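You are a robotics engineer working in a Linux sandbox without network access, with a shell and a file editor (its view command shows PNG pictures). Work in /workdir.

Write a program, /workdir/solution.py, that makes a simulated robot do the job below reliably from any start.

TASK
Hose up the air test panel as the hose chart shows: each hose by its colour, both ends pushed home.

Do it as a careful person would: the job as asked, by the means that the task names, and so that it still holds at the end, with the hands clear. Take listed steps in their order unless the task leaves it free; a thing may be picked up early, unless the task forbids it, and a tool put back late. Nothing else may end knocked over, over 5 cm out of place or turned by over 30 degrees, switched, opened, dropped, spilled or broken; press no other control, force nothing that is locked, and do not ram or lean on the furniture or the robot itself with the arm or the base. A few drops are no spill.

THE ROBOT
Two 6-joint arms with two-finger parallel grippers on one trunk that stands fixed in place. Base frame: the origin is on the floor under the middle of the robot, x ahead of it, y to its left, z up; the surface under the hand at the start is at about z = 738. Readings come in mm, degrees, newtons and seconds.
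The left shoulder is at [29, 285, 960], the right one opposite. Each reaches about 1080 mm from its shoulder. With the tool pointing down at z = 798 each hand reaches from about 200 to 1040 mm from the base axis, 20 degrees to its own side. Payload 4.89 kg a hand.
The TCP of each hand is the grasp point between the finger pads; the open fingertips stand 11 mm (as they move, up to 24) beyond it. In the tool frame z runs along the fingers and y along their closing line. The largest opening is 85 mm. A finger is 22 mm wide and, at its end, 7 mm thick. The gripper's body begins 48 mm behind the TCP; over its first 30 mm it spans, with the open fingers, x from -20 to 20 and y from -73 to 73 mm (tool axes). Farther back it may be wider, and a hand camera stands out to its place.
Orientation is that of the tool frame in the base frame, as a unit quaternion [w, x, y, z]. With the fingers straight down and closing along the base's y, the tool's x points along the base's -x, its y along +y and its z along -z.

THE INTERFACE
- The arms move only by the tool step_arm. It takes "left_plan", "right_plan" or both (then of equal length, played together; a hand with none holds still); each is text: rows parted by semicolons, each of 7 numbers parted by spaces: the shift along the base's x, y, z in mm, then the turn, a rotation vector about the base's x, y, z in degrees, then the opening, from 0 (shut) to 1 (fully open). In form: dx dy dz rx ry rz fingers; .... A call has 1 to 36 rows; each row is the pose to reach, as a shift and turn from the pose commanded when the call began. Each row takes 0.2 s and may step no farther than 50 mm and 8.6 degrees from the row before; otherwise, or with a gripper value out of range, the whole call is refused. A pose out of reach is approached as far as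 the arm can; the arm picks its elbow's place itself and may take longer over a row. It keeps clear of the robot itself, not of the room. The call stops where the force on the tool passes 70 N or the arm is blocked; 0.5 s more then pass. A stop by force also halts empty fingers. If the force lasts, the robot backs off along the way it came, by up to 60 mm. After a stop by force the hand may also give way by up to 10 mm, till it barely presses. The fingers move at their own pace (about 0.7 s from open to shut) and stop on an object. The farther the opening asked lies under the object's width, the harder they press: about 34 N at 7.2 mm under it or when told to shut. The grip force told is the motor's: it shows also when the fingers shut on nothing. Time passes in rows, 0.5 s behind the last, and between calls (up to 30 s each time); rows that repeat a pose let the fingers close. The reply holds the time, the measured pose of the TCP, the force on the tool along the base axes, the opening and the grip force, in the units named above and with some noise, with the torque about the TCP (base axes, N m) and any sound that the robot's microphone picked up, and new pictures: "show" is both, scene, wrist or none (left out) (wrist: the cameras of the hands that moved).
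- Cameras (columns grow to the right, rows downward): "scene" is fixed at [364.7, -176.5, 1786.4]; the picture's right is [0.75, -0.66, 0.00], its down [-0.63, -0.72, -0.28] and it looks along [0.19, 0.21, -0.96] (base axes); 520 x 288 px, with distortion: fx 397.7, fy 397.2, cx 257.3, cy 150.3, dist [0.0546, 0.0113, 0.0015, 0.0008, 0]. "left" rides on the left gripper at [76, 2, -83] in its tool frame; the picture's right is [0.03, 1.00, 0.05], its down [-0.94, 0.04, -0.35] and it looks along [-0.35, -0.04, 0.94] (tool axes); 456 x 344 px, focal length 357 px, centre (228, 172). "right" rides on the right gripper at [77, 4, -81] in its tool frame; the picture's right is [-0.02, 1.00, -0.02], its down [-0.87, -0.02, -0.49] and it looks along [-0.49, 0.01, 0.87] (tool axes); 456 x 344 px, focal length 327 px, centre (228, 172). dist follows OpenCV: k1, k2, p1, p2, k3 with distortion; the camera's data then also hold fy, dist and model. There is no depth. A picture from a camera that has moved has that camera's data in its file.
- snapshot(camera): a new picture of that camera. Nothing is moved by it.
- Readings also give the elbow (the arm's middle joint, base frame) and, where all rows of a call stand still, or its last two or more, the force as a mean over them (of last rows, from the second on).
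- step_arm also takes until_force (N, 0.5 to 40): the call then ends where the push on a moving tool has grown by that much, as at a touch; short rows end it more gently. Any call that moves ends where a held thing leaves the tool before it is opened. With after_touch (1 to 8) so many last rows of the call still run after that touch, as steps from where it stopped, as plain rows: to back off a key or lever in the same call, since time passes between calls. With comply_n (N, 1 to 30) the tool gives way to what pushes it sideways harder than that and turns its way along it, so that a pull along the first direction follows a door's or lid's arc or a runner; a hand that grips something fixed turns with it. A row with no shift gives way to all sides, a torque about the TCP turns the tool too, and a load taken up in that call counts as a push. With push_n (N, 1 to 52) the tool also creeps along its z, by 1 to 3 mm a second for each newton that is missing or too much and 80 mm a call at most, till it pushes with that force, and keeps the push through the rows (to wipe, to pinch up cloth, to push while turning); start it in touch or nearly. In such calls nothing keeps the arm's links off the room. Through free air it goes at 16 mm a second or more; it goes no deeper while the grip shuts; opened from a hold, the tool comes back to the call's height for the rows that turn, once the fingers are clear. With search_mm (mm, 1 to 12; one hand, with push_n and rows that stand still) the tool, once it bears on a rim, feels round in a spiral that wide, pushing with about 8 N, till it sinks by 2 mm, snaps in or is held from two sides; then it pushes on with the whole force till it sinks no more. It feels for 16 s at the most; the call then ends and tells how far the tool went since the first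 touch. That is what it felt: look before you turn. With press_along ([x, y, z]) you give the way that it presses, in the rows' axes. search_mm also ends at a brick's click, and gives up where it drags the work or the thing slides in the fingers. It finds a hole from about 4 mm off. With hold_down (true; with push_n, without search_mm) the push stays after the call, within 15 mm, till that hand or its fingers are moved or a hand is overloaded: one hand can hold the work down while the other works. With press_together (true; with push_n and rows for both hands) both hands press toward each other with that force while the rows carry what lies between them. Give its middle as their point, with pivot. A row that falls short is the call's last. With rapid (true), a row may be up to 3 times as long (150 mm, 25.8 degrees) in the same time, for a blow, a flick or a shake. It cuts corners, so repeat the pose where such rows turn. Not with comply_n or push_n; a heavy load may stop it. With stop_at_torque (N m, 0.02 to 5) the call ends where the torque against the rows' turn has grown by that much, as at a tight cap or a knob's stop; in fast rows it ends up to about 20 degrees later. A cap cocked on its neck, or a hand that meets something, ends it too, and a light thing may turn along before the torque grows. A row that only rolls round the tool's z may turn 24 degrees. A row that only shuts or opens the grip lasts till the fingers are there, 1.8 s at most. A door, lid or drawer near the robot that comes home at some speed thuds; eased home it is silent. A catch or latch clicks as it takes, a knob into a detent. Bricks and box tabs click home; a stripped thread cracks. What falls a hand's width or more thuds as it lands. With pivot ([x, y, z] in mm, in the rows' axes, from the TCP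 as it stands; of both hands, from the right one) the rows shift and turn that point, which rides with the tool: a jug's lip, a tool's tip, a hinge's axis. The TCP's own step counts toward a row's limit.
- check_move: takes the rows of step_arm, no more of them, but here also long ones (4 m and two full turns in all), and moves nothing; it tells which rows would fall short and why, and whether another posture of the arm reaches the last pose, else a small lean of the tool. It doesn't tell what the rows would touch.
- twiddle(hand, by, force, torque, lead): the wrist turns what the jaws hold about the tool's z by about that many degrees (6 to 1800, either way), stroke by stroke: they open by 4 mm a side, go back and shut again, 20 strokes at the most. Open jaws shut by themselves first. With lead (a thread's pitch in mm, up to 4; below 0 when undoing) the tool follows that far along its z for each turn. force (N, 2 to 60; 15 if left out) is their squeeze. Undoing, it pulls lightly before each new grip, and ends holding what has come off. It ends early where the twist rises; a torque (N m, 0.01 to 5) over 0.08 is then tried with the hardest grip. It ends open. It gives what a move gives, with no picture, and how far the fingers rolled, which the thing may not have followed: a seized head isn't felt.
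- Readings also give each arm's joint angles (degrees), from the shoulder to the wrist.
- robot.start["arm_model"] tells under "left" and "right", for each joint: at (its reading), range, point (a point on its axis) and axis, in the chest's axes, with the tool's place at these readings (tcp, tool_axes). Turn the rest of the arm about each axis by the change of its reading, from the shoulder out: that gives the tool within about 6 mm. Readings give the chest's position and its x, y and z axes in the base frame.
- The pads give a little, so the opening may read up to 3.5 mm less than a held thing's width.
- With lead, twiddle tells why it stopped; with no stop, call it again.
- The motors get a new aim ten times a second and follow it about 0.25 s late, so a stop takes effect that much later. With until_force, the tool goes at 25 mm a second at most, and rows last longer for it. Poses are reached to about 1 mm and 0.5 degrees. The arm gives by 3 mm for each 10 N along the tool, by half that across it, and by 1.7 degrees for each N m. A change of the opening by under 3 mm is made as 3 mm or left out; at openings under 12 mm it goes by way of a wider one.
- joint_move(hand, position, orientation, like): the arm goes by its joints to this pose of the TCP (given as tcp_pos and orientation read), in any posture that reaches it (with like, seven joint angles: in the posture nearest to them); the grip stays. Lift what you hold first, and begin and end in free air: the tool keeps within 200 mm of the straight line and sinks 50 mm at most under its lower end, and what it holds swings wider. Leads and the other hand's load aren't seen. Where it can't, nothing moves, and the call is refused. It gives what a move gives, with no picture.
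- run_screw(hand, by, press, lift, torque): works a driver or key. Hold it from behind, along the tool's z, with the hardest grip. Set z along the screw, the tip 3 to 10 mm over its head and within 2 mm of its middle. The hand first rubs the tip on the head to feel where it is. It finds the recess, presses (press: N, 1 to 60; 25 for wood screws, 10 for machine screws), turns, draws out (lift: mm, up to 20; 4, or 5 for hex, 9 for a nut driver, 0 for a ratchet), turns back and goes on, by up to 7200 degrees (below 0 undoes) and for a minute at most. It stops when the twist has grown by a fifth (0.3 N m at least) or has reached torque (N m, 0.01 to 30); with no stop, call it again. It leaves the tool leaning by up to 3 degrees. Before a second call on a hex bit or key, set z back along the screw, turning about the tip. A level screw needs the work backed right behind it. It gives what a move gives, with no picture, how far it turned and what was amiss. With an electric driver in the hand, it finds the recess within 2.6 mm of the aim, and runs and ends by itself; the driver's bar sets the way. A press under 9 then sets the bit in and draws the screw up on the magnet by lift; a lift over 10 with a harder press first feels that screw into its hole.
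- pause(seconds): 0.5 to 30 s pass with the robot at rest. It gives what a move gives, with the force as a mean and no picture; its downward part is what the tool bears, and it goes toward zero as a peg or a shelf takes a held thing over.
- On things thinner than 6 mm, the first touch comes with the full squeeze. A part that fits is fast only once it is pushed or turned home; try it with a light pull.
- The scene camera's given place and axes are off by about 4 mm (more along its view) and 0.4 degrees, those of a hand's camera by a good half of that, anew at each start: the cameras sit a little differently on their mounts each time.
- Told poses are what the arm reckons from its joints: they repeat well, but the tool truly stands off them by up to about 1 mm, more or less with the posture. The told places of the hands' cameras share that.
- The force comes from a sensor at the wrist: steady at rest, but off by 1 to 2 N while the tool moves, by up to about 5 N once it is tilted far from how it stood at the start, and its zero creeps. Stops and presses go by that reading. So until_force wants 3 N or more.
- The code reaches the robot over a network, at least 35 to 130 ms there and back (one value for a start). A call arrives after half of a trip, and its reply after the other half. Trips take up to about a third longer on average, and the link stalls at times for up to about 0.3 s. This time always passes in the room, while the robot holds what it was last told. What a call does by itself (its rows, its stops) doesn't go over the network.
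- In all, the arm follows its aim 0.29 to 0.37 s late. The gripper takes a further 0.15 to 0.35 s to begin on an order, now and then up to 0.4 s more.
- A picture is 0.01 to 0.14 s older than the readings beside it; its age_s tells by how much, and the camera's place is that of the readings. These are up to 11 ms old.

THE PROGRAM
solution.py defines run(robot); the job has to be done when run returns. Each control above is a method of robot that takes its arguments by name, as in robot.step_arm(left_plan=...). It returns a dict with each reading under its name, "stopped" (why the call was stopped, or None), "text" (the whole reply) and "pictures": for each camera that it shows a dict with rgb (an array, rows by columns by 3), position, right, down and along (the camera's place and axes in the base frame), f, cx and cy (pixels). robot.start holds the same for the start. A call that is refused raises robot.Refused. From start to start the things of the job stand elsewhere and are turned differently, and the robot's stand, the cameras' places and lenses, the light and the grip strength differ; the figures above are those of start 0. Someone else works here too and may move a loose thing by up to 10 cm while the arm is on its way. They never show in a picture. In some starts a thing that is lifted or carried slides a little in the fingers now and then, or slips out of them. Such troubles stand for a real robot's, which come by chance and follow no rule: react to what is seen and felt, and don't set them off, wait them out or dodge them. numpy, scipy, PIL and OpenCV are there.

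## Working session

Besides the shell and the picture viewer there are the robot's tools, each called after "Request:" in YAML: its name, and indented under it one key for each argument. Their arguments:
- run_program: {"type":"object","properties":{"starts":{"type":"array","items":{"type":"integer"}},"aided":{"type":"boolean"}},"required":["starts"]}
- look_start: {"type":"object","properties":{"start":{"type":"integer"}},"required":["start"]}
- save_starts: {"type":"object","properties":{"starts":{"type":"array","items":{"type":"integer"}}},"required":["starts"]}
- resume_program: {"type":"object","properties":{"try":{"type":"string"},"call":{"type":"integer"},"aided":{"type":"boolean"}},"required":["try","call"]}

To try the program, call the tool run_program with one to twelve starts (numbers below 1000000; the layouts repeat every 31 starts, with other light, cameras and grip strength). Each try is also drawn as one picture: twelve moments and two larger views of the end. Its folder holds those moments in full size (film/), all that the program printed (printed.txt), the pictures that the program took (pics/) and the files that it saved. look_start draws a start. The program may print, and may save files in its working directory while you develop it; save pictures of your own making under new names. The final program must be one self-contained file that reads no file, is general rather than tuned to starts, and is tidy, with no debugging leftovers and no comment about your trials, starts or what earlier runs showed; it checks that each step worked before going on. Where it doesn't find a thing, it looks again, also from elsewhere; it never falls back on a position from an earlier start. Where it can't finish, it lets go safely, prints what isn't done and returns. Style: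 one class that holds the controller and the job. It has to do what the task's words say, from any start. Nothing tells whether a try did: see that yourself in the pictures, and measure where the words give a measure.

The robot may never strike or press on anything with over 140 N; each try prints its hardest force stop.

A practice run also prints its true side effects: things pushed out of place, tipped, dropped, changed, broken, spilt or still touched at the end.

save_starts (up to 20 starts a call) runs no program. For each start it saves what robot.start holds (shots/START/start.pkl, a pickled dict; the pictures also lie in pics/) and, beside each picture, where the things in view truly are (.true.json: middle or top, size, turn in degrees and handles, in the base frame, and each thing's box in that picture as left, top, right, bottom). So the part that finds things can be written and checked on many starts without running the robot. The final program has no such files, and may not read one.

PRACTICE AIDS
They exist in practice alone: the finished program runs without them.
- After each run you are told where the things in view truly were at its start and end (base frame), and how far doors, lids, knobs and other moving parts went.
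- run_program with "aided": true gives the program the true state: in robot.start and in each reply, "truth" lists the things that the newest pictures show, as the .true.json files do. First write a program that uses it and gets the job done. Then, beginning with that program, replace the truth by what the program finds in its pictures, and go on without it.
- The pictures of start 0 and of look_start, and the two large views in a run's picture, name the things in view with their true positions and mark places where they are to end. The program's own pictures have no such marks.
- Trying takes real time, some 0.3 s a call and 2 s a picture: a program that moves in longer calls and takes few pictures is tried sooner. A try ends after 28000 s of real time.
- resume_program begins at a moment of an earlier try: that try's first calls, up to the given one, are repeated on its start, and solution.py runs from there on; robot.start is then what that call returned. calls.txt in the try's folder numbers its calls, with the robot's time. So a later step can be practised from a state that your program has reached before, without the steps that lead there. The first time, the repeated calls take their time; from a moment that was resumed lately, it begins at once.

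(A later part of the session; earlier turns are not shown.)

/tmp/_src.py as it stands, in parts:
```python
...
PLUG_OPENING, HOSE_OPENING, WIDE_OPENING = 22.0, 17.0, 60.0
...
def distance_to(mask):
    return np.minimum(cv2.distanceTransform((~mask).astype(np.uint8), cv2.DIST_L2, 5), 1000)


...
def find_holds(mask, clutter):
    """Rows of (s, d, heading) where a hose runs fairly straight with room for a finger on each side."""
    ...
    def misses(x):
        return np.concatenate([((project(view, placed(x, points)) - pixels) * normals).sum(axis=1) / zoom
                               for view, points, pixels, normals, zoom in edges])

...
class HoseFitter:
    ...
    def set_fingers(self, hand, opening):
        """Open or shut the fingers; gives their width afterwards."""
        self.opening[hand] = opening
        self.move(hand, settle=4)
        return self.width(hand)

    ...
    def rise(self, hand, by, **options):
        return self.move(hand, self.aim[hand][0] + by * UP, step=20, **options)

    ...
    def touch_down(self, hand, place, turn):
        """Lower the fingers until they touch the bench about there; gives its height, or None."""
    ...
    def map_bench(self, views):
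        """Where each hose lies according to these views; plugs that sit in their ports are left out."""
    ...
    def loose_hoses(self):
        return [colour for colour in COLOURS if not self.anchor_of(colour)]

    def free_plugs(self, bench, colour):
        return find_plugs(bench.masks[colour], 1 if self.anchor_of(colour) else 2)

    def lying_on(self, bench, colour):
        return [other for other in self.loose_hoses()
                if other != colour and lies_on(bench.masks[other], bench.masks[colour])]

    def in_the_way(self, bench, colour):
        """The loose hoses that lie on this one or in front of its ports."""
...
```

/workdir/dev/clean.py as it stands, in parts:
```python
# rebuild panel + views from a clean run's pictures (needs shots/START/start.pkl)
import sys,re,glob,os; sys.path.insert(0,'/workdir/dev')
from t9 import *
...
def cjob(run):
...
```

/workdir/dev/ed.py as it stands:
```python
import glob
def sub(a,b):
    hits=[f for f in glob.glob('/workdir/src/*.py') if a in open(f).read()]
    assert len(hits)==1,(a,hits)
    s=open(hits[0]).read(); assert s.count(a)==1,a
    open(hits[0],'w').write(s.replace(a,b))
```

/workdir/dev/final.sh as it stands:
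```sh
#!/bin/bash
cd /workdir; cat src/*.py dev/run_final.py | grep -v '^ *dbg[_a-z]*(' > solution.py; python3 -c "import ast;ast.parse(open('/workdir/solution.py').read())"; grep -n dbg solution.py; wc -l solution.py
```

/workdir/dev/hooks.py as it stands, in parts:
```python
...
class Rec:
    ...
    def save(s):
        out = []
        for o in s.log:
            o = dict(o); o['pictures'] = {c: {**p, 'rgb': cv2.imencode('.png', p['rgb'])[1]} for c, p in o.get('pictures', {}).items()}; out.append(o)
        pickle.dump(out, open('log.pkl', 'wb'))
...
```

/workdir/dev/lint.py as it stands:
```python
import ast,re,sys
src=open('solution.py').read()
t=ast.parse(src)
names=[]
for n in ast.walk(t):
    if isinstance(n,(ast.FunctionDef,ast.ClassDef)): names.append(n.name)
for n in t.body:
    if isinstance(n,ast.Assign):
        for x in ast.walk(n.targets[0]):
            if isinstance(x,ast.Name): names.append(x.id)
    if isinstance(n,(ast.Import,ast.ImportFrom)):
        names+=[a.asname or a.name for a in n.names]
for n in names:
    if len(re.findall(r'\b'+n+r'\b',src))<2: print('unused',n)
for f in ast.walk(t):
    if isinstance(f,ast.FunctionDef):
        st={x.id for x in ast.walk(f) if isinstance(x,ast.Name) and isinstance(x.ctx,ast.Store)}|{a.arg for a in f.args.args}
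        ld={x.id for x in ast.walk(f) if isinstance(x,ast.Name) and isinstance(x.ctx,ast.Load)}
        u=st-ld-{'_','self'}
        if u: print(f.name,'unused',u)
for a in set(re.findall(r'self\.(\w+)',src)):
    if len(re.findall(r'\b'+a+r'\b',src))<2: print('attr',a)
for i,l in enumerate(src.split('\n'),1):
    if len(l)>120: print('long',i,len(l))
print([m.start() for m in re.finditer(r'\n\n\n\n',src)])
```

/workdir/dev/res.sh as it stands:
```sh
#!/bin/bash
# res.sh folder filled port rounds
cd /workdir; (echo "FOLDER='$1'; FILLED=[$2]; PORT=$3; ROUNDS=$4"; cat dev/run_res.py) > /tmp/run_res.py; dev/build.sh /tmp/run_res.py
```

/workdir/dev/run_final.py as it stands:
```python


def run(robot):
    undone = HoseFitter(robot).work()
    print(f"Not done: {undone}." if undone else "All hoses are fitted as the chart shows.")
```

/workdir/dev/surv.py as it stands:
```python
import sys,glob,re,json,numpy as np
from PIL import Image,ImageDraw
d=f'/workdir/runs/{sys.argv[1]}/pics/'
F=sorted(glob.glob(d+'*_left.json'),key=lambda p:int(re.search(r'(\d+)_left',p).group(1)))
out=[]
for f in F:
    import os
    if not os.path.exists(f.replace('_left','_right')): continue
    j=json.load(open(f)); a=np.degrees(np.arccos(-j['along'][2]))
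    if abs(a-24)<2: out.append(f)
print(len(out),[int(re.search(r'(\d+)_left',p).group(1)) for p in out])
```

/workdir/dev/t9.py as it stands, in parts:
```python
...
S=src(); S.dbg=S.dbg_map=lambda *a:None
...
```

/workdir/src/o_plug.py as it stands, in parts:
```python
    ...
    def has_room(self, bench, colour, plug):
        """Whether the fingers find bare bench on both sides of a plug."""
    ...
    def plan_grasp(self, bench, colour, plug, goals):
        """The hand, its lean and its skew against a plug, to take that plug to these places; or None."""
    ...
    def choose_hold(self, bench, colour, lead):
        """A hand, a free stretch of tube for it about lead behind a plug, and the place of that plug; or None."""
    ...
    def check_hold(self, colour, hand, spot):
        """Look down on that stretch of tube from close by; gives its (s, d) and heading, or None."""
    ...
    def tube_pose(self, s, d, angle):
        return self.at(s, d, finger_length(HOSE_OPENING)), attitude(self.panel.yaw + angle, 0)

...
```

View /workdir/runs/035_start21/film.png

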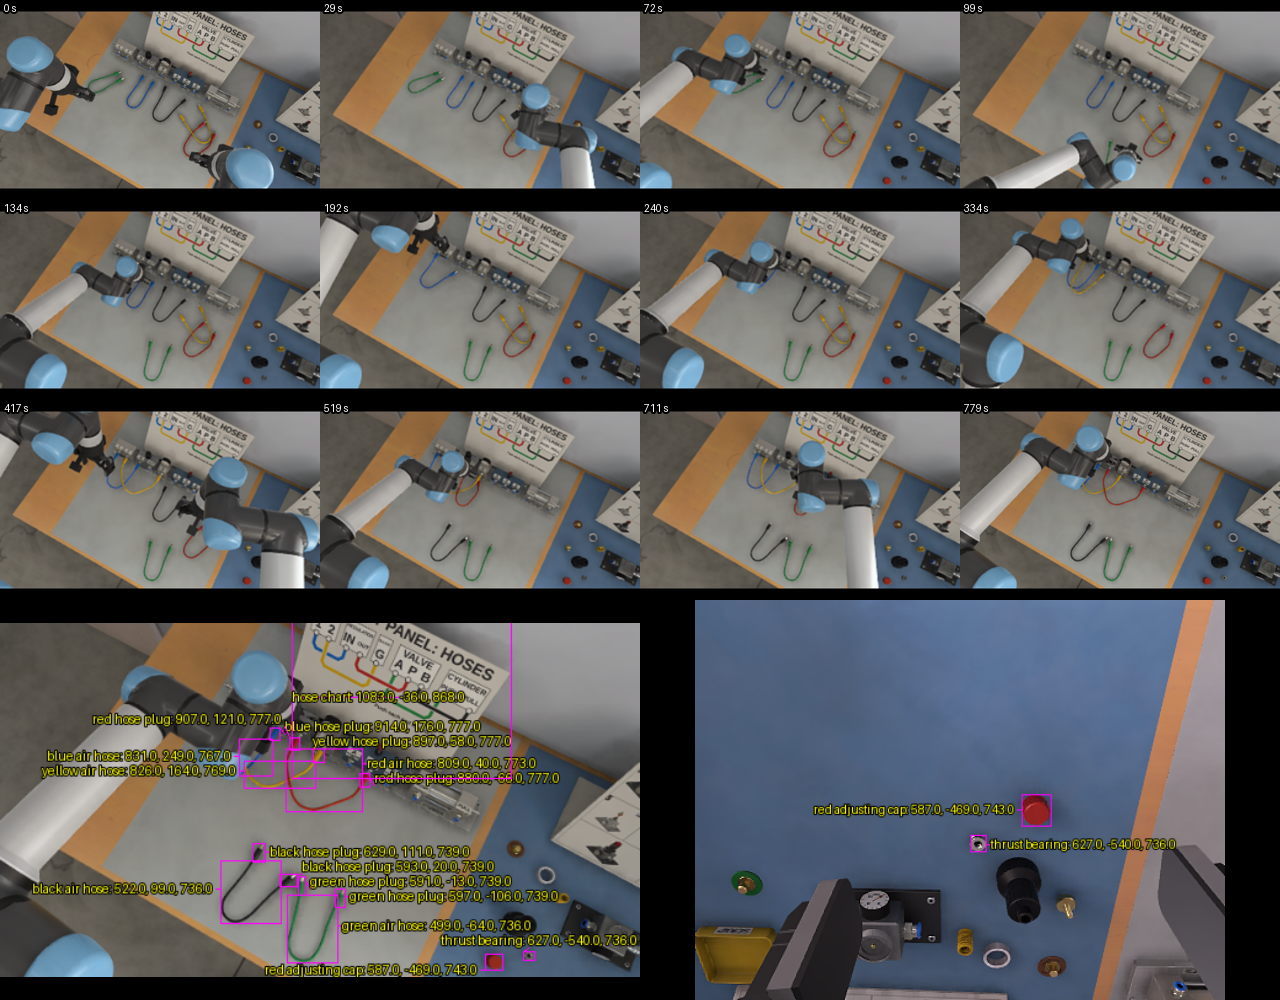

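Request:
run_program:
  starts: [52,83,48,49,55,44,47,51,57,58,29,30]

```text
start 52: the program ran to its end; ended at 1402 s after 641 calls; force stops 0; side effects: none; picture: runs/036_start52/film.png
truly, at the start (base frame, mm): green air hose middle [774.0, 320.0, 736.0]; green hose plug middle [857.0, 267.0, 739.0], turned -140.0 degrees; green hose plug middle [827.0, 239.0, 739.0], turned -129.0 degrees; blue air hose middle [780.0, 130.0, 736.0]; blue hose plug middle [879.0, 140.0, 739.0], turned -101.0 degrees; blue hose plug middle [868.0, 82.0, 739.0], turned -101.0 degrees; black air hose middle [761.0, -16.0, 736.0]; black hose plug middle [866.0, 7.0, 739.0], turned -95.0 degrees; black hose plug middle [837.0, -93.0, 739.0], turned -118.0 degrees; yellow air hose middle [729.0, -212.0, 739.0]; yellow hose plug middle [759.0, -109.0, 740.0], turned -40.0 degrees; yellow hose plug middle [832.0, -181.0, 739.0], turned -46.0 degrees; red air hose middle [657.0, -210.0, 736.0]; red hose plug middle [760.0, -213.0, 740.0], turned -122.0 degrees; red hose plug middle [726.0, -277.0, 739.0], turned -94.0 degrees; red adjusting cap middle [587.0, -469.0, 743.0], turned -152.0 degrees
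truly, at the end (base frame, mm): green air hose middle [788.0, -91.0, 771.0]; green hose plug middle [887.0, -17.0, 777.0], turned -98.0 degrees; green hose plug middle [862.0, -190.0, 777.0], turned -98.0 degrees; blue air hose middle [831.0, 249.0, 767.0]; blue hose plug middle [931.0, 295.0, 777.0], turned -98.0 degrees; blue hose plug middle [914.0, 176.0, 777.0], turned -98.0 degrees; black air hose middle [774.0, -193.0, 771.0]; black hose plug middle [873.0, -116.0, 777.0], turned -98.0 degrees; black hose plug middle [847.0, -294.0, 777.0], turned -98.0 degrees; yellow air hose middle [827.0, 164.0, 769.0]; yellow hose plug middle [924.0, 245.0, 777.0], turned -97.0 degrees; yellow hose plug middle [897.0, 57.0, 777.0], turned -98.0 degrees; red air hose middle [810.0, 40.0, 770.0]; red hose plug middle [907.0, 121.0, 777.0], turned -98.0 degrees; red hose plug middle [880.0, -66.0, 777.0], turned -98.0 degrees; red adjusting cap middle [587.0, -469.0, 743.0], turned -152.0 degrees
The red hose's free end cannot be taken, so the hose is begun anew from that end.
Something held the right hand back, so all plugs will be pressed once more at the end.
All hoses are fitted as the chart shows.

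start 83: the program ran to its end; ended at 1146 s after 500 calls; force stops 0; side effects: none; picture: runs/036_start83/film.png
truly, at the start (base frame, mm): green air hose middle [774.0, 320.0, 736.0]; green hose plug middle [854.0, 266.0, 739.0], turned -142.0 degrees; green hose plug middle [827.0, 239.0, 739.0], turned -130.0 degrees; blue air hose middle [780.0, 130.0, 736.0]; blue hose plug middle [879.0, 140.0, 739.0], turned -101.0 degrees; blue hose plug middle [868.0, 82.0, 739.0], turned -101.0 degrees; black air hose middle [761.0, -13.0, 736.0]; black hose plug middle [866.0, 21.0, 739.0], turned -89.0 degrees; black hose plug middle [837.0, -93.0, 739.0], turned -118.0 degrees; yellow air hose middle [727.0, -213.0, 739.0]; yellow hose plug middle [750.0, -105.0, 740.0], turned -36.0 degrees; yellow hose plug middle [831.0, -180.0, 739.0], turned -45.0 degrees; red air hose middle [656.0, -212.0, 736.0]; red hose plug middle [760.0, -213.0, 740.0], turned -122.0 degrees; red hose plug middle [726.0, -278.0, 739.0], turned -93.0 degrees; red adjusting cap middle [587.0, -469.0, 743.0], turned -152.0 degrees
truly, at the end (base frame, mm): green air hose middle [788.0, -91.0, 771.0]; green hose plug middle [887.0, -17.0, 777.0], turned -97.0 degrees; green hose plug middle [862.0, -190.0, 777.0], turned -99.0 degrees; blue air hose middle [831.0, 248.0, 768.0]; blue hose plug middle [931.0, 295.0, 777.0], turned -97.0 degrees; blue hose plug middle [915.0, 176.0, 777.0], turned -98.0 degrees; black air hose middle [774.0, -193.0, 773.0]; black hose plug middle [873.0, -116.0, 777.0], turned -98.0 degrees; black hose plug middle [847.0, -294.0, 777.0], turned -98.0 degrees; yellow air hose middle [827.0, 164.0, 770.0]; yellow hose plug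 middle [924.0, 245.0, 777.0], turned -97.0 degrees; yellow hose plug middle [897.0, 57.0, 777.0], turned -99.0 degrees; red air hose middle [810.0, 41.0, 771.0]; red hose plug middle [907.0, 122.0, 777.0], turned -98.0 degrees; red hose plug middle [880.0, -66.0, 777.0], turned -99.0 degrees; red adjusting cap middle [587.0, -469.0, 743.0], turned -152.0 degrees
The red hose's free end cannot be taken, so the hose is begun anew from that end.
All hoses are fitted as the chart shows.

start 48: the program ran to its end; ended at 932 s after 421 calls; force stops 0; side effects: none; picture: runs/036_start48/film.png
truly, at the start (base frame, mm): green air hose middle [605.0, 343.0, 743.0]; green hose plug middle [699.0, 280.0, 747.0], turned -142.0 degrees; green hose plug middle [588.0, 232.0, 747.0], turned -170.0 degrees; blue air hose middle [526.0, 140.0, 743.0]; blue hose plug middle [616.0, 188.0, 747.0], turned -80.0 degrees; blue hose plug middle [627.0, 128.0, 747.0], turned -77.0 degrees; black air hose middle [546.0, -46.0, 745.0]; black hose plug middle [632.0, 5.0, 747.0], turned -75.0 degrees; black hose plug middle [645.0, -40.0, 747.0], turned -69.0 degrees; yellow air hose middle [557.0, -99.0, 746.0]; yellow hose plug middle [658.0, -108.0, 747.0], turned -113.0 degrees; yellow hose plug middle [635.0, -162.0, 747.0], turned -111.0 degrees; red air hose middle [554.0, -304.0, 743.0]; red hose plug middle [658.0, -256.0, 747.0], turned -73.0 degrees; red hose plug middle [634.0, -378.0, 747.0], turned -114.0 degrees; black regulator bonnet middle [566.0, -430.0, 778.0], turned -108.0 degrees
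truly, at the end (base frame, mm): green air hose middle [618.0, -118.0, 778.0]; green hose plug middle [712.0, -36.0, 784.0], turned -92.0 degrees; green hose plug middle [703.0, -211.0, 784.0], turned -94.0 degrees; blue air hose middle [631.0, 224.0, 774.0]; blue hose plug middle [728.0, 278.0, 784.0], turned -92.0 degrees; blue hose plug middle [722.0, 159.0, 784.0], turned -93.0 degrees; black air hose middle [614.0, -222.0, 783.0]; black hose plug middle [697.0, -316.0, 784.0], turned 87.0 degrees; black hose plug middle [706.0, -136.0, 784.0], turned 88.0 degrees; yellow air hose middle [634.0, 138.0, 776.0]; yellow hose plug middle [725.0, 228.0, 784.0], turned -92.0 degrees; yellow hose plug middle [716.0, 39.0, 784.0], turned -94.0 degrees; red air hose middle [628.0, 14.0, 777.0]; red hose plug middle [719.0, 104.0, 784.0], turned -92.0 degrees; red hose plug middle [709.0, -86.0, 784.0], turned -94.0 degrees; black regulator bonnet middle [566.0, -430.0, 778.0], turned -108.0 degrees
All hoses are fitted as the chart shows.

start 49: the program ran to its end; ended at 1094 s after 513 calls; force stops 0; side effects: none; picture: runs/036_start49/film.png
truly, at the start (base frame, mm): green air hose middle [533.0, 201.0, 748.0]; green hose plug middle [606.0, 281.0, 748.0], turned -60.0 degrees; green hose plug middle [638.0, 186.0, 748.0], turned -77.0 degrees; blue air hose middle [545.0, 125.0, 745.0]; blue hose plug middle [644.0, 158.0, 748.0], turned -87.0 degrees; blue hose plug middle [636.0, 83.0, 748.0], turned -97.0 degrees; black air hose middle [648.0, 97.0, 748.0]; black hose plug middle [732.0, 160.0, 748.0], turned -88.0 degrees; black hose plug middle [734.0, 100.0, 748.0], turned -88.0 degrees; yellow air hose middle [617.0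, -56.0, 745.0]; yellow hose plug middle [706.0, -2.0, 748.0], turned -78.0 degrees; yellow hose plug middle [716.0, -86.0, 748.0], turned -87.0 degrees; red air hose middle [612.0, -132.0, 747.0]; red hose plug middle [714.0, -139.0, 748.0], turned -113.0 degrees; red hose plug middle [684.0, -203.0, 748.0], turned -116.0 degrees; black regulator bonnet middle [598.0, -429.0, 781.0], turned -116.0 degrees
truly, at the end (base frame, mm): green air hose middle [658.0, -103.0, 782.0]; green hose plug middle [754.0, -26.0, 786.0], turned -95.0 degrees; green hose plug middle [736.0, -200.0, 786.0], turned -97.0 degrees; blue air hose middle [689.0, 238.0, 777.0]; blue hose plug middle [788.0, 287.0, 786.0], turned -95.0 degrees; blue hose plug middle [775.0, 168.0, 786.0], turned -97.0 degrees; black air hose middle [651.0, -219.0, 786.0]; black hose plug middle [744.0, -126.0, 786.0], turned -96.0 degrees; black hose plug middle [725.0, -304.0, 786.0], turned -97.0 degrees; yellow air hose middle [688.0, 152.0, 779.0]; yellow hose plug middle [782.0, 237.0, 786.0], turned -95.0 degrees; yellow hose plug middle [762.0, 49.0, 786.0], turned -97.0 degrees; red air hose middle [675.0, 27.0, 780.0]; red hose plug middle [769.0, 113.0, 786.0], turned -94.0 degrees; red hose plug middle [749.0, -76.0, 786.0], turned -97.0 degrees; black regulator bonnet middle [598.0, -429.0, 781.0], turned -116.0 degrees
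The black hose's free end cannot be taken, so the hose is begun anew from that end.
All hoses are fitted as the chart shows.

start 55: the program ran to its end; ended at 907 s after 422 calls; force stops 0; side effects: none; picture: runs/036_start55/film.png
truly, at the start (base frame, mm): green air hose middle [678.0, 213.0, 737.0]; green hose plug middle [756.0, 293.0, 740.0], turned -61.0 degrees; green hose plug middle [784.0, 184.0, 740.0], turned -86.0 degrees; blue air hose middle [755.0, 79.0, 737.0]; blue hose plug middle [831.0, 146.0, 740.0], turned -66.0 degrees; blue hose plug middle [855.0, 91.0, 740.0], turned -66.0 degrees; black air hose middle [742.0, 48.0, 741.0]; black hose plug middle [857.0, 26.0, 741.0], turned -114.0 degrees; black hose plug middle [756.0, -64.0, 740.0], turned -154.0 degrees; yellow air hose middle [693.0, -114.0, 737.0]; yellow hose plug middle [792.0, -90.0, 740.0], turned -92.0 degrees; yellow hose plug middle [788.0, -140.0, 740.0], turned -88.0 degrees; red air hose middle [673.0, -248.0, 737.0]; red hose plug middle [776.0, -218.0, 740.0], turned -94.0 degrees; red hose plug middle [762.0, -301.0, 740.0], turned -95.0 degrees; black regulator bonnet middle [644.0, -414.0, 770.0], turned -84.0 degrees
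truly, at the end (base frame, mm): green air hose middle [788.0, -107.0, 771.0]; green hose plug middle [887.0, -32.0, 778.0], turned -96.0 degrees; green hose plug middle [866.0, -205.0, 777.0], turned -98.0 degrees; blue air hose middle [826.0, 233.0, 767.0]; blue hose plug middle [926.0, 280.0, 777.0], turned -96.0 degrees; blue hose plug middle [912.0, 162.0, 778.0], turned -97.0 degrees; black air hose middle [777.0, -209.0, 774.0]; black hose plug middle [875.0, -131.0, 778.0], turned -97.0 degrees; black hose plug middle [852.0, -310.0, 778.0], turned -98.0 degrees; yellow air hose middle [823.0, 147.0, 770.0]; yellow hose plug middle [920.0, 231.0, 777.0], turned -96.0 degrees; yellow hose plug middle [897.0, 43.0, 778.0], turned -98.0 degrees; red air hose middle [808.0, 24.0, 770.0]; red hose plug middle [905.0, 107.0, 778.0], turned -97.0 degrees; red hose plug middle [881.0, -81.0, 777.0], turned -98.0 degrees; black regulator bonnet middle [644.0, -414.0, 770.0], turned -84.0 degrees
All hoses are fitted as the chart shows.

start 44: the program ran to its end; ended at 1010 s after 449 calls; force stops 0; side effects: none; picture: runs/036_start44/film.png
truly, at the start (base frame, mm): green air hose middle [713.0, 275.0, 734.0]; green hose plug middle [809.0, 325.0, 738.0], turned -81.0 degrees; green hose plug middle [808.0, 216.0, 738.0], turned -109.0 degrees; blue air hose middle [722.0, 150.0, 736.0]; blue hose plug middle [822.0, 165.0, 738.0], turned -97.0 degrees; blue hose plug middle [817.0, 117.0, 738.0], turned -92.0 degrees; black air hose middle [728.0, 93.0, 737.0]; black hose plug middle [814.0, 44.0, 738.0], turned -136.0 degrees; black hose plug middle [791.0, 17.0, 738.0], turned -124.0 degrees; yellow air hose middle [709.0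, -122.0, 734.0]; yellow hose plug middle [809.0, -126.0, 738.0], turned -106.0 degrees; yellow hose plug middle [792.0, -184.0, 738.0], turned -106.0 degrees; red air hose middle [605.0, -238.0, 734.0]; red hose plug middle [691.0, -181.0, 738.0], turned -75.0 degrees; red hose plug middle [709.0, -254.0, 738.0], turned -81.0 degrees; black regulator bonnet middle [598.0, -385.0, 769.0], turned -136.0 degrees
truly, at the end (base frame, mm): green air hose middle [752.0, -93.0, 768.0]; green hose plug middle [859.0, -29.0, 775.0], turned -103.0 degrees; green hose plug middle [819.0, -199.0, 775.0], turned -104.0 degrees; blue air hose middle [824.0, 241.0, 765.0]; blue hose plug middle [930.0, 278.0, 775.0], turned -103.0 degrees; blue hose plug middle [903.0, 161.0, 775.0], turned -103.0 degrees; black air hose middle [729.0, -194.0, 769.0]; black hose plug middle [836.0, -126.0, 775.0], turned -102.0 degrees; black hose plug middle [795.0, -301.0, 775.0], turned -103.0 degrees; yellow air hose middle [813.0, 159.0, 767.0]; yellow hose plug middle [919.0, 229.0, 775.0], turned -102.0 degrees; yellow hose plug middle [876.0, 44.0, 775.0], turned -104.0 degrees; red air hose middle [784.0, 36.0, 768.0]; red hose plug middle [890.0, 107.0, 775.0], turned -103.0 degrees; red hose plug middle [847.0, -77.0, 775.0], turned -104.0 degrees; black regulator bonnet middle [598.0, -385.0, 769.0], turned -136.0 degrees
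All hoses are fitted as the chart shows.

start 47: the program ran to its end; ended at 1459 s after 663 calls; force stops 0; side effects: none; picture: runs/036_start47/film.png
truly, at the start (base frame, mm): green air hose middle [573.0, 235.0, 742.0]; green hose plug middle [670.0, 268.0, 746.0], turned -88.0 degrees; green hose plug middle [672.0, 208.0, 746.0], turned -88.0 degrees; blue air hose middle [577.0, 20.0, 745.0]; blue hose plug middle [668.0, 67.0, 746.0], turned -80.0 degrees; blue hose plug middle [678.0, 13.0, 747.0], turned -76.0 degrees; black air hose middle [668.0, -4.0, 742.0]; black hose plug middle [765.0, 31.0, 746.0], turned -87.0 degrees; black hose plug middle [768.0, -29.0, 746.0], turned -87.0 degrees; yellow air hose middle [684.0, -170.0, 742.0]; yellow hose plug middle [776.0, -123.0, 746.0], turned -80.0 degrees; yellow hose plug middle [786.0, -189.0, 746.0], turned -83.0 degrees; red air hose middle [768.0, -344.0, 742.0]; red hose plug middle [730.0, -269.0, 746.0], turned -1.0 degrees; red hose plug middle [764.0, -233.0, 746.0], turned 4.0 degrees; black regulator bonnet middle [739.0, -462.0, 778.0], turned -31.0 degrees
truly, at the end (base frame, mm): green air hose middle [742.0, -102.0, 776.0]; green hose plug middle [808.0, 4.0, 783.0], turned -75.0 degrees; green hose plug middle [851.0, -165.0, 783.0], turned -77.0 degrees; blue air hose middle [653.0, 228.0, 771.0]; blue hose plug middle [731.0, 309.0, 783.0], turned -75.0 degrees; blue hose plug middle [760.0, 193.0, 783.0], turned -76.0 degrees; black air hose middle [768.0, -201.0, 777.0]; black hose plug middle [832.0, -93.0, 783.0], turned -76.0 degrees; black hose plug middle [876.0, -267.0, 783.0], turned -77.0 degrees; yellow air hose middle [682.0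, 147.0, 774.0]; yellow hose plug middle [743.0, 261.0, 783.0], turned -75.0 degrees; yellow hose plug middle [790.0, 77.0, 783.0], turned -77.0 degrees; red air hose middle [712.0, 28.0, 776.0]; red hose plug middle [774.0, 140.0, 783.0], turned -75.0 degrees; red hose plug middle [820.0, -44.0, 783.0], turned -77.0 degrees; black regulator bonnet middle [739.0, -462.0, 778.0], turned -31.0 degrees
The yellow hose's free end cannot be taken, so the hose is begun anew from that end.
The red hose's free end cannot be taken, so the hose is begun anew from that end.
The black hose's free end cannot be taken, so the hose is begun anew from that end.
All hoses are fitted as the chart shows.

start 51: the program ran to its end; ended at 1002 s after 475 calls; force stops 0; side effects: none; picture: runs/036_start51/film.png
truly, at the start (base frame, mm): green air hose middle [690.0, 330.0, 738.0]; green hose plug middle [792.0, 302.0, 741.0], turned -121.0 degrees; green hose plug middle [733.0, 234.0, 741.0], turned -138.0 degrees; blue air hose middle [672.0, 100.0, 738.0]; blue hose plug middle [756.0, 155.0, 741.0], turned -75.0 degrees; blue hose plug middle [772.0, 97.0, 741.0], turned -75.0 degrees; black air hose middle [716.0, 60.0, 744.0]; black hose plug middle [809.0, 22.0, 742.0], turned -129.0 degrees; black hose plug middle [775.0, -18.0, 741.0], turned -125.0 degrees; yellow air hose middle [665.0, -190.0, 738.0]; yellow hose plug middle [741.0, -114.0, 741.0], turned -56.0 degrees; yellow hose plug middle [767.0, -197.0, 741.0], turned -75.0 degrees; red air hose middle [687.0, -291.0, 738.0]; red hose plug middle [769.0, -222.0, 741.0], turned -70.0 degrees; red hose plug middle [791.0, -324.0, 741.0], turned -89.0 degrees; black regulator bonnet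 middle [627.0, -457.0, 773.0], turned -152.0 degrees
truly, at the end (base frame, mm): green air hose middle [770.0, -81.0, 772.0]; green hose plug middle [870.0, -8.0, 779.0], turned -97.0 degrees; green hose plug middle [844.0, -180.0, 779.0], turned -99.0 degrees; blue air hose middle [816.0, 259.0, 769.0]; blue hose plug middle [917.0, 304.0, 779.0], turned -98.0 degrees; blue hose plug middle [899.0, 186.0, 779.0], turned -99.0 degrees; black air hose middle [755.0, -182.0, 774.0]; black hose plug middle [855.0, -106.0, 779.0], turned -98.0 degrees; black hose plug middle [828.0, -284.0, 779.0], turned -99.0 degrees; yellow air hose middle [811.0, 174.0, 771.0]; yellow hose plug middle [910.0, 254.0, 779.0], turned -97.0 degrees; yellow hose plug middle [881.0, 67.0, 779.0], turned -100.0 degrees; red air hose middle [792.0, 50.0, 772.0]; red hose plug middle [891.0, 131.0, 779.0], turned -96.0 degrees; red hose plug middle [863.0, -57.0, 779.0], turned -99.0 degrees; black regulator bonnet middle [627.0, -457.0, 773.0], turned -152.0 degrees
A red plug did not go home and will be taken anew.
The red hose slipped out of the left hand and will be taken anew.
All hoses are fitted as the chart shows.

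start 57: the program ran to its end; ended at 904 s after 411 calls; force stops 0; side effects: none; picture: runs/036_start57/film.png
truly, at the start (base frame, mm): green air hose middle [743.0, 326.0, 740.0]; green hose plug middle [843.0, 301.0, 743.0], turned -122.0 degrees; green hose plug middle [809.0, 247.0, 743.0], turned -121.0 degrees; blue air hose middle [702.0, 168.0, 740.0]; blue hose plug middle [807.0, 155.0, 743.0], turned -116.0 degrees; blue hose plug middle [762.0, 79.0, 743.0], turned -128.0 degrees; black air hose middle [615.0, -38.0, 742.0]; black hose plug middle [688.0, 41.0, 743.0], turned -62.0 degrees; black hose plug middle [722.0, -44.0, 744.0], turned -74.0 degrees; yellow air hose middle [618.0, -117.0, 740.0]; yellow hose plug middle [720.0, -106.0, 743.0], turned -101.0 degrees; yellow hose plug middle [708.0, -165.0, 743.0], turned -101.0 degrees; red air hose middle [607.0, -242.0, 740.0]; red hose plug middle [712.0, -219.0, 743.0], turned -95.0 degrees; red hose plug middle [692.0, -309.0, 743.0], turned -112.0 degrees; black regulator bonnet middle [575.0, -414.0, 773.0], turned -85.0 degrees
truly, at the end (base frame, mm): green air hose middle [727.0, -109.0, 775.0]; green hose plug middle [833.0, -43.0, 781.0], turned -101.0 degrees; green hose plug middle [796.0, -213.0, 781.0], turned -103.0 degrees; blue air hose middle [794.0, 228.0, 770.0]; blue hose plug middle [900.0, 265.0, 781.0], turned -102.0 degrees; blue hose plug middle [874.0, 148.0, 780.0], turned -102.0 degrees; black air hose middle [706.0, -209.0, 777.0]; black hose plug middle [812.0, -140.0, 781.0], turned -102.0 degrees; black hose plug middle [773.0, -316.0, 781.0], turned -103.0 degrees; yellow air hose middle [784.0, 142.0, 773.0]; yellow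 hose plug middle [889.0, 216.0, 781.0], turned -101.0 degrees; yellow hose plug middle [849.0, 31.0, 781.0], turned -103.0 degrees; red air hose middle [757.0, 21.0, 774.0]; red hose plug middle [862.0, 94.0, 781.0], turned -102.0 degrees; red hose plug middle [822.0, -91.0, 781.0], turned -103.0 degrees; black regulator bonnet middle [575.0, -414.0, 773.0], turned -85.0 degrees
All hoses are fitted as the chart shows.

start 58: the program ran to its end; ended at 1013 s after 461 calls; force stops 0; side effects: none; picture: runs/036_start58/film.png
truly, at the start (base frame, mm): green air hose middle [679.0, 339.0, 753.0]; green hose plug middle [772.0, 294.0, 756.0], turned -146.0 degrees; green hose plug middle [727.0, 251.0, 756.0], turned -118.0 degrees; blue air hose middle [551.0, 130.0, 753.0]; blue hose plug middle [649.0, 142.0, 756.0], turned -100.0 degrees; blue hose plug middle [648.0, 93.0, 756.0], turned -104.0 degrees; black air hose middle [685.0, 20.0, 753.0]; black hose plug middle [789.0, 25.0, 756.0], turned -108.0 degrees; black hose plug middle [771.0, -32.0, 756.0], turned -107.0 degrees; yellow air hose middle [609.0, -185.0, 755.0]; yellow hose plug middle [693.0, -128.0, 756.0], turned -71.0 degrees; yellow hose plug middle [704.0, -165.0, 757.0], turned -60.0 degrees; red air hose middle [623.0, -251.0, 756.0]; red hose plug middle [722.0, -232.0, 757.0], turned -98.0 degrees; red hose plug middle [719.0, -292.0, 756.0], turned -97.0 degrees; black regulator bonnet middle [602.0, -463.0, 790.0], turned -82.0 degrees
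truly, at the end (base frame, mm): green air hose middle [718.0, -120.0, 785.0]; green hose plug middle [816.0, -43.0, 793.0], turned -95.0 degrees; green hose plug middle [799.0, -216.0, 793.0], turned -96.0 degrees; blue air hose middle [747.0, 220.0, 781.0]; blue hose plug middle [847.0, 271.0, 793.0], turned -95.0 degrees; blue hose plug middle [836.0, 152.0, 793.0], turned -96.0 degrees; black air hose middle [708.0, -225.0, 786.0]; black hose plug middle [806.0, -142.0, 793.0], turned -95.0 degrees; black hose plug middle [789.0, -321.0, 793.0], turned -96.0 degrees; yellow air hose middle [746.0, 135.0, 783.0]; yellow hose plug middle [842.0, 221.0, 793.0], turned -94.0 degrees; yellow hose plug middle [824.0, 32.0, 793.0], turned -96.0 degrees; red air hose middle [734.0, 12.0, 784.0]; red hose plug middle [830.0, 97.0, 793.0], turned -95.0 degrees; red hose plug middle [812.0, -92.0, 793.0], turned -96.0 degrees; black regulator bonnet middle [602.0, -463.0, 790.0], turned -82.0 degrees
All hoses are fitted as the chart shows.

start 29: the program ran to its end; ended at 1076 s after 533 calls; force stops 0; side effects: none; picture: runs/036_start29/film.png
truly, at the start (base frame, mm): green air hose middle [689.0, 184.0, 738.0]; green hose plug middle [731.0, 274.0, 741.0], turned -53.0 degrees; green hose plug middle [779.0, 229.0, 741.0], turned -39.0 degrees; blue air hose middle [674.0, 90.0, 738.0]; blue hose plug middle [769.0, 124.0, 741.0], turned -87.0 degrees; blue hose plug middle [771.0, 64.0, 741.0], turned -88.0 degrees; black air hose middle [686.0, -37.0, 738.0]; black hose plug middle [774.0, 9.0, 741.0], turned -80.0 degrees; black hose plug middle [785.0, -50.0, 741.0], turned -80.0 degrees; yellow air hose middle [701.0, -111.0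, 740.0]; yellow hose plug middle [800.0, -103.0, 741.0], turned -105.0 degrees; yellow hose plug middle [786.0, -164.0, 741.0], turned -103.0 degrees; red air hose middle [716.0, -304.0, 738.0]; red hose plug middle [807.0, -248.0, 741.0], turned -76.0 degrees; red hose plug middle [814.0, -342.0, 741.0], turned -91.0 degrees
truly, at the end (base frame, mm): green air hose middle [770.0, -113.0, 773.0]; green hose plug middle [840.0, -11.0, 779.0], turned -78.0 degrees; green hose plug middle [872.0, -182.0, 779.0], turned -81.0 degrees; blue air hose middle [702.0, 223.0, 769.0]; blue hose plug middle [782.0, 299.0, 779.0], turned -79.0 degrees; blue hose plug middle [804.0, 181.0, 779.0], turned -80.0 degrees; black air hose middle [790.0, -213.0, 775.0]; black hose plug middle [859.0, -109.0, 779.0], turned -79.0 degrees; black hose plug middle [892.0, -286.0, 779.0], turned -80.0 degrees; yellow air hose middle [725.0, 141.0, 770.0]; yellow hose plug middle [791.0, 249.0, 779.0], turned -78.0 degrees; yellow hose plug middle [826.0, 63.0, 779.0], turned -81.0 degrees; red air hose middle [748.0, 17.0, 771.0]; red hose plug middle [814.0, 126.0, 779.0], turned -77.0 degrees; red hose plug middle [849.0, -60.0, 779.0], turned -80.0 degrees
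A black plug did not go home and will be taken anew.
All hoses are fitted as the chart shows.

start 30: the program ran to its end; ended at 1604 s after 649 calls; force stops 0; side effects: none; picture: runs/036_start30/film.png
truly, at the start (base frame, mm): green air hose middle [573.0, 274.0, 740.0]; green hose plug middle [667.0, 317.0, 744.0], turned -84.0 degrees; green hose plug middle [672.0, 243.0, 744.0], turned -88.0 degrees; blue air hose middle [618.0, 87.0, 740.0]; blue hose plug middle [688.0, 162.0, 744.0], turned -57.0 degrees; blue hose plug middle [718.0, 108.0, 744.0], turned -64.0 degrees; black air hose middle [659.0, -37.0, 743.0]; black hose plug middle [746.0, 13.0, 744.0], turned -77.0 degrees; black hose plug middle [761.0, -38.0, 744.0], turned -74.0 degrees; yellow air hose middle [692.0, -61.0, 760.0]; yellow hose plug middle [774.0, -106.0, 744.0], turned 70.0 degrees; yellow hose plug middle [764.0, -123.0, 746.0], turned 21.0 degrees; red air hose middle [712.0, -228.0, 740.0]; red hose plug middle [821.0, -247.0, 744.0], turned -118.0 degrees; red hose plug middle [752.0, -330.0, 744.0], turned -140.0 degrees; black regulator bonnet middle [764.0, -426.0, 774.0], turned -41.0 degrees
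truly, at the end (base frame, mm): green air hose middle [745.0, -103.0, 773.0]; green hose plug middle [811.0, 2.0, 781.0], turned -74.0 degrees; green hose plug middle [852.0, -166.0, 781.0], turned -78.0 degrees; blue air hose middle [658.0, 228.0, 770.0]; blue hose plug middle [735.0, 309.0, 781.0], turned -76.0 degrees; blue hose plug middle [764.0, 192.0, 781.0], turned -76.0 degrees; black air hose middle [770.0, -203.0, 774.0]; black hose plug middle [835.0, -95.0, 781.0], turned -74.0 degrees; black hose plug middle [878.0, -269.0, 781.0], turned -77.0 degrees; yellow air hose middle [633.0, 12.0, 740.0]; yellow hose plug middle [685.0, -75.0, 744.0], turned -166.0 degrees; yellow hose plug middle [632.0, -89.0, 744.0], turned -163.0 degrees; red air hose middle [716.0, 26.0, 771.0]; red hose plug middle [777.0, 138.0, 781.0], turned -74.0 degrees; red hose plug middle [823.0, -45.0, 781.0], turned -78.0 degrees; black regulator bonnet middle [764.0, -426.0, 774.0], turned -41.0 degrees
Not done: these hoses are not home at both ends: yellow.
```

Request:
save_starts:
  starts: [30,52]

```text
shots/30: start.pkl, pics/000_scene.true.json, pics/000_right.true.json, pics/000_left.true.json
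shots/52: start.pkl, pics/000_scene.true.json, pics/000_right.true.json, pics/000_left.true.json
```

View /workdir/runs/036_start30/film.png

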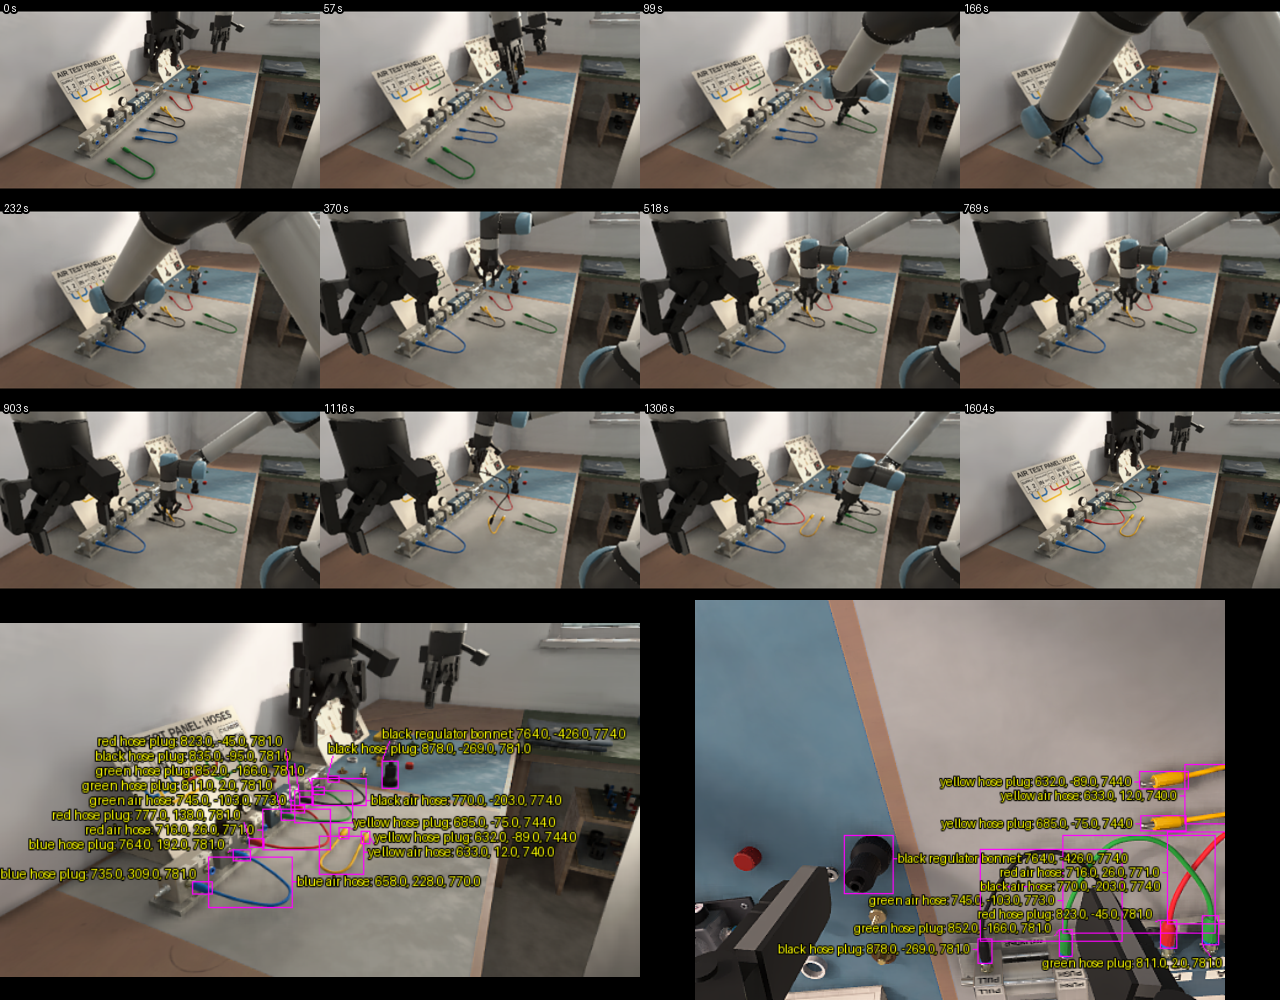

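```bash
cd /workdir && cp solution.py solution_036.py && cp -r src src_036; python3 dev/surv.py 036_start30
```

```text
42 [0, 32, 58, 103, 141, 157, 160, 175, 190, 193, 208, 222, 226, 240, 254, 258, 272, 286, 289, 303, 317, 320, 334, 348, 351, 365, 379, 382, 396, 410, 413, 427, 440, 443, 457, 477, 514, 550, 587, 621, 658, 710]
```

```bash
cd /workdir && cat > /tmp/a.py <<'E'
import sys; sys.path.insert(0,'/workdir/dev')
from clean import *
from PIL import Image,ImageDraw
J,V,N=cjob('036_start30'); print(J.panel.ports[0],J.panel.yaw,J.panel.error); print([n for n in N if 138<n<230])
maps=[]
def dm(M,seen,ms):
    COL={'red':(255,0,0),'yellow':(255,255,0),'green':(0,200,0),'blue':(0,0,255),'black':(0,0,0)}
    a=M.clip(0,255).astype('u1'); o=(a*0.3+150).astype('u1')
    for c,m in ms.items(): o[m]=COL[c]
    maps.append([a,o])
S.dbg_map=dm
J.filled=dict.fromkeys([0,2]); col='yellow'; tiles=[]
for k,n in enumerate((141,157,160,175,190,193)):
    i=N.index(n); b=J.map_bench(sum([V(k) for k in N[i-2:i+1]],[])); s=J.panel.spacing[1]
    print(n,'in way',J.in_the_way(b,col),'on',J.lying_on(b,col),J.lying_on(b,'black'))
    for p in J.free_plugs(b,col):
        print('  ',p.spot,p.angle,p.side,round(p.score,2),'room',J.has_room(b,col,p),J.plan_grasp(b,col,p,[(p.spot[0],275,235)]))
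    ch=J.choose_hold(b,col,65+25*(k//2%3)); print('   hold',ch)
    if k==0:
        H=S.find_holds(b.masks[col],b.clutter); a,o=maps[-1]; o[H[:,1],H[:,0]+70]=(255,0,255)
        tiles+=[cv2.resize(x[0:229,300:604],(456,344)) for x in (a,o)]
i=N.index(141)
for n in (N[i-1],N[i+1]): tiles.append(V(n)[-1].rgb[::-1,::-1].astype('u1'))
Image.fromarray(np.vstack([np.hstack(tiles[:2]),np.hstack(tiles[2:])])).save('/tmp/m.png')
E
python3 /tmp/a.py; awk '$2>280 && $2<380' runs/036_start30/calls.txt | awk '{printf "%s:%s ",$1,$2}'
```

```text
[745.5  310.45 780.55] 13.834111356733825 0.23779123533793156
[139, 140, 141, 143, 154, 155, 157, 158, 159, 160, 162, 173, 174, 175, 177, 188, 189, 190, 191, 192, 193, 195, 206, 207, 208, 210, 220, 221, 222, 223, 225, 226, 228]
141 in way [] on [] ['yellow']
   [417  66] -36 1 1.01 room False None
   [435  84] -72 -1 0.99 room False None
   hold ('right', array([325, 130]), array([435,  84]))
157 in way [] on [] []
   [417  67] -36 1 1.02 room False None
   [435  84] -72 -1 0.99 room False None
   hold None
160 in way [] on [] ['yellow']
   [418  67] -36 1 1.02 room False None
   [436  85] -72 -1 1.0 room False None
   hold ('right', array([325, 132]), array([436,  85]))
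175 in way [] on [] ['yellow']
   [416  66] -36 1 1.04 room False None
   [434  84] -72 -1 1.01 room False None
   hold ('right', array([325, 128]), array([434,  84]))
190 in way [] on [] []
   [417  67] -36 1 1.03 room False None
   [434  85] -72 -1 0.99 room False None
   hold None
193 in way [] on [] ['yellow']
   [418  66] -36 1 1.02 room False None
   [435  85] -72 -1 0.99 room False None
   hold ('right', array([326, 131]), array([435,  85]))
122:286.6 123:289.9 124:291.9 125:293.6 126:297.7 127:299.7 128:301.4 129:305.8 130:308.1 131:311.1 132:312.6 133:315.7 134:318.4 135:319.6 136:321.9 137:324.0 138:331.9 139:335.0 140:336.9 141:338.7 142:343.4 143:345.8 144:349.2 145:350.7 146:353.8 147:356.8 148:357.9 149:360.2 150:362.5 151:370.4 152:373.8 153:375.7 154:377.4 
```

View /tmp/m.png

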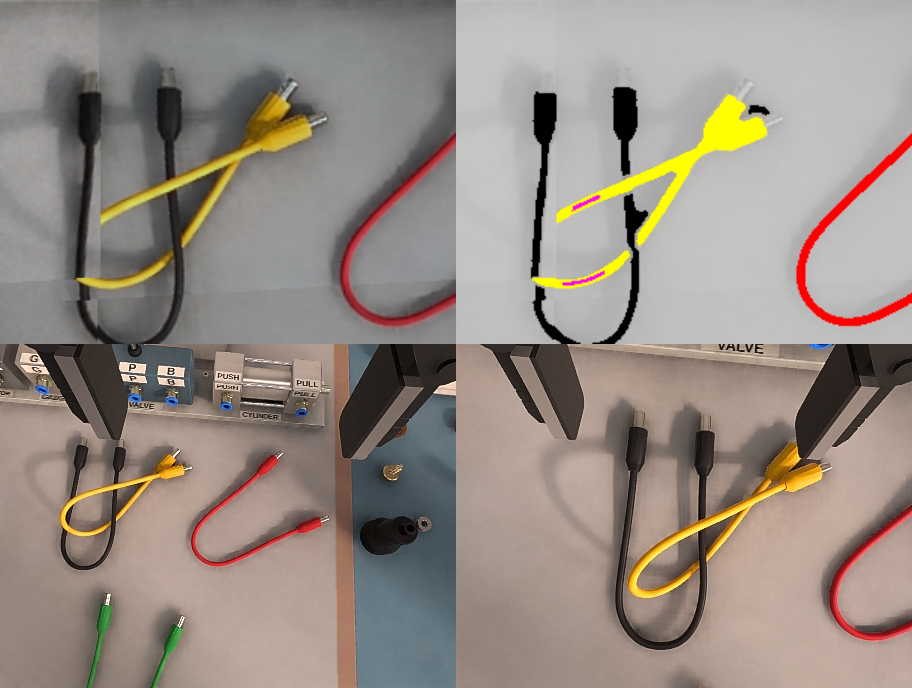

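```bash
cd /workdir && cat > /tmp/e.py <<'E'
import sys; sys.path.insert(0,'/workdir/dev')
from ed import sub
sub('''        self.hidden = Counter() ''','''        self.misses = []            # the spots where a tube was not got, since one last was
        self.hidden = Counter() ''')
sub('''                options.append((abs(abs(ahead) - lead) + 2 * abs(aside), hold, head))
''','''                missed = sum(np.linalg.norm(hold[:2] - spot) < 15 for spot in self.misses)
                options.append((abs(abs(ahead) - lead) + 2 * abs(aside) + 100 * missed, hold, head))
''')
sub('''        hold = choice and self.check_hold(colour, *choice[:2])
        if not hold:
            return None
        (hand, _, head), (spot, angle) = choice, hold
        self.opening[hand] = HOSE_OPENING
        if not self.touch_down(hand, *self.tube_pose(*spot, angle)):
            return None
        width = self.set_fingers(hand, 0)
''','''        if not choice:
            return None
        hand, spot, head = choice
        self.misses.append(spot)
        hold = self.check_hold(hand, colour, spot)
        if not hold:
            return None
        spot, angle = hold
        self.opening[hand] = HOSE_OPENING
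        if not self.touch_down(hand, *self.tube_pose(*spot, angle)):
            return None
        width = self.feel_for_tube(hand)
''')
sub('''        forward = (head - spot) @''','''        self.misses.clear()
        forward = (head - spot) @''')
sub('def check_hold(self, colour, hand, spot):','def check_hold(self, hand, colour, spot):')
sub('''    def pick_tube(self''','''    def feel_for_tube(self, hand):
        """Shut the fingers on a tube, also higher up, as a loop may stand off the bench; gives their width."""
        for _ in range(2):
            if self.set_fingers(hand, 0) > 2:
                return self.width(hand)
            self.set_fingers(hand, HOSE_OPENING + 10)
            self.rise(hand, 25, until_force=8)
        return self.set_fingers(hand, 0)

    def pick_tube(self''')
sub('''"""Lay out the uppermost of the wanted hoses, or one that lies on them."""''',
    '''"""Lay out the uppermost of the wanted hoses or one that lies on them; failing that, one that touches them."""''')
sub('''        colour = min(heap, key=lambda colour: 2.5 * bool(self.lying_on(bench, colour)) + self.moves[colour])
''','''        near = distance_to(np.any([bench.masks[colour] for colour in heap], axis=0)) < 15
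        touching = [other for other in self.loose_hoses() if other not in heap and bench.masks[other][near].sum() > 60]
        colour = min(heap + touching, key=lambda colour: (
            self.moves[colour] + 2.5 * bool(colour in touching or self.lying_on(bench, colour))))
''')
E
python3 /tmp/e.py; bash dev/final.sh; python3 dev/lint.py; bash dev/res.sh 036_start30 0,2 1 10
```

```text
1211 solution.py
unused __init__
[]
```

Request:
resume_program:
  try: "036_start30"
  call: 122
  aided: true

```text
start 30: the program ran to its end; ended at 489 s after 91 calls; force stops 0; side effects: none; picture: runs/038_start30/film.png
truly, at the start (base frame, mm): green air hose middle [573.0, 274.0, 740.0]; green hose plug middle [667.0, 317.0, 744.0], turned -84.0 degrees; green hose plug middle [672.0, 243.0, 744.0], turned -88.0 degrees; blue air hose middle [618.0, 87.0, 740.0]; blue hose plug middle [688.0, 162.0, 744.0], turned -57.0 degrees; blue hose plug middle [718.0, 108.0, 744.0], turned -64.0 degrees; black air hose middle [659.0, -37.0, 743.0]; black hose plug middle [746.0, 13.0, 744.0], turned -77.0 degrees; black hose plug middle [761.0, -38.0, 744.0], turned -74.0 degrees; yellow air hose middle [692.0, -61.0, 760.0]; yellow hose plug middle [774.0, -106.0, 744.0], turned 70.0 degrees; yellow hose plug middle [764.0, -123.0, 746.0], turned 21.0 degrees; red air hose middle [712.0, -228.0, 740.0]; red hose plug middle [821.0, -247.0, 744.0], turned -118.0 degrees; red hose plug middle [752.0, -330.0, 744.0], turned -140.0 degrees; black regulator bonnet middle [764.0, -426.0, 774.0], turned -41.0 degrees
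truly, at the end (base frame, mm): green air hose middle [460.0, -154.0, 740.0]; green hose plug middle [555.0, -102.0, 744.0], turned -79.0 degrees; green hose plug middle [558.0, -196.0, 744.0], turned -95.0 degrees; blue air hose middle [657.0, 228.0, 770.0]; blue hose plug middle [735.0, 309.0, 781.0], turned -75.0 degrees; blue hose plug middle [764.0, 193.0, 781.0], turned -76.0 degrees; black air hose middle [673.0, -54.0, 740.0]; black hose plug middle [749.0, 10.0, 744.0], turned -67.0 degrees; black hose plug middle [771.0, -32.0, 744.0], turned -60.0 degrees; yellow air hose middle [686.0, 147.0, 773.0]; yellow hose plug middle [747.0, 260.0, 781.0], turned -75.0 degrees; yellow hose plug middle [793.0, 76.0, 781.0], turned -77.0 degrees; red air hose middle [712.0, -228.0, 740.0]; red hose plug middle [821.0, -247.0, 744.0], turned -118.0 degrees; red hose plug middle [752.0, -330.0, 744.0], turned -140.0 degrees; hose chart middle [1009.0, 91.0, 867.0], turned -77.0 degrees
filled [0, 1, 2, 4] calls 92
```

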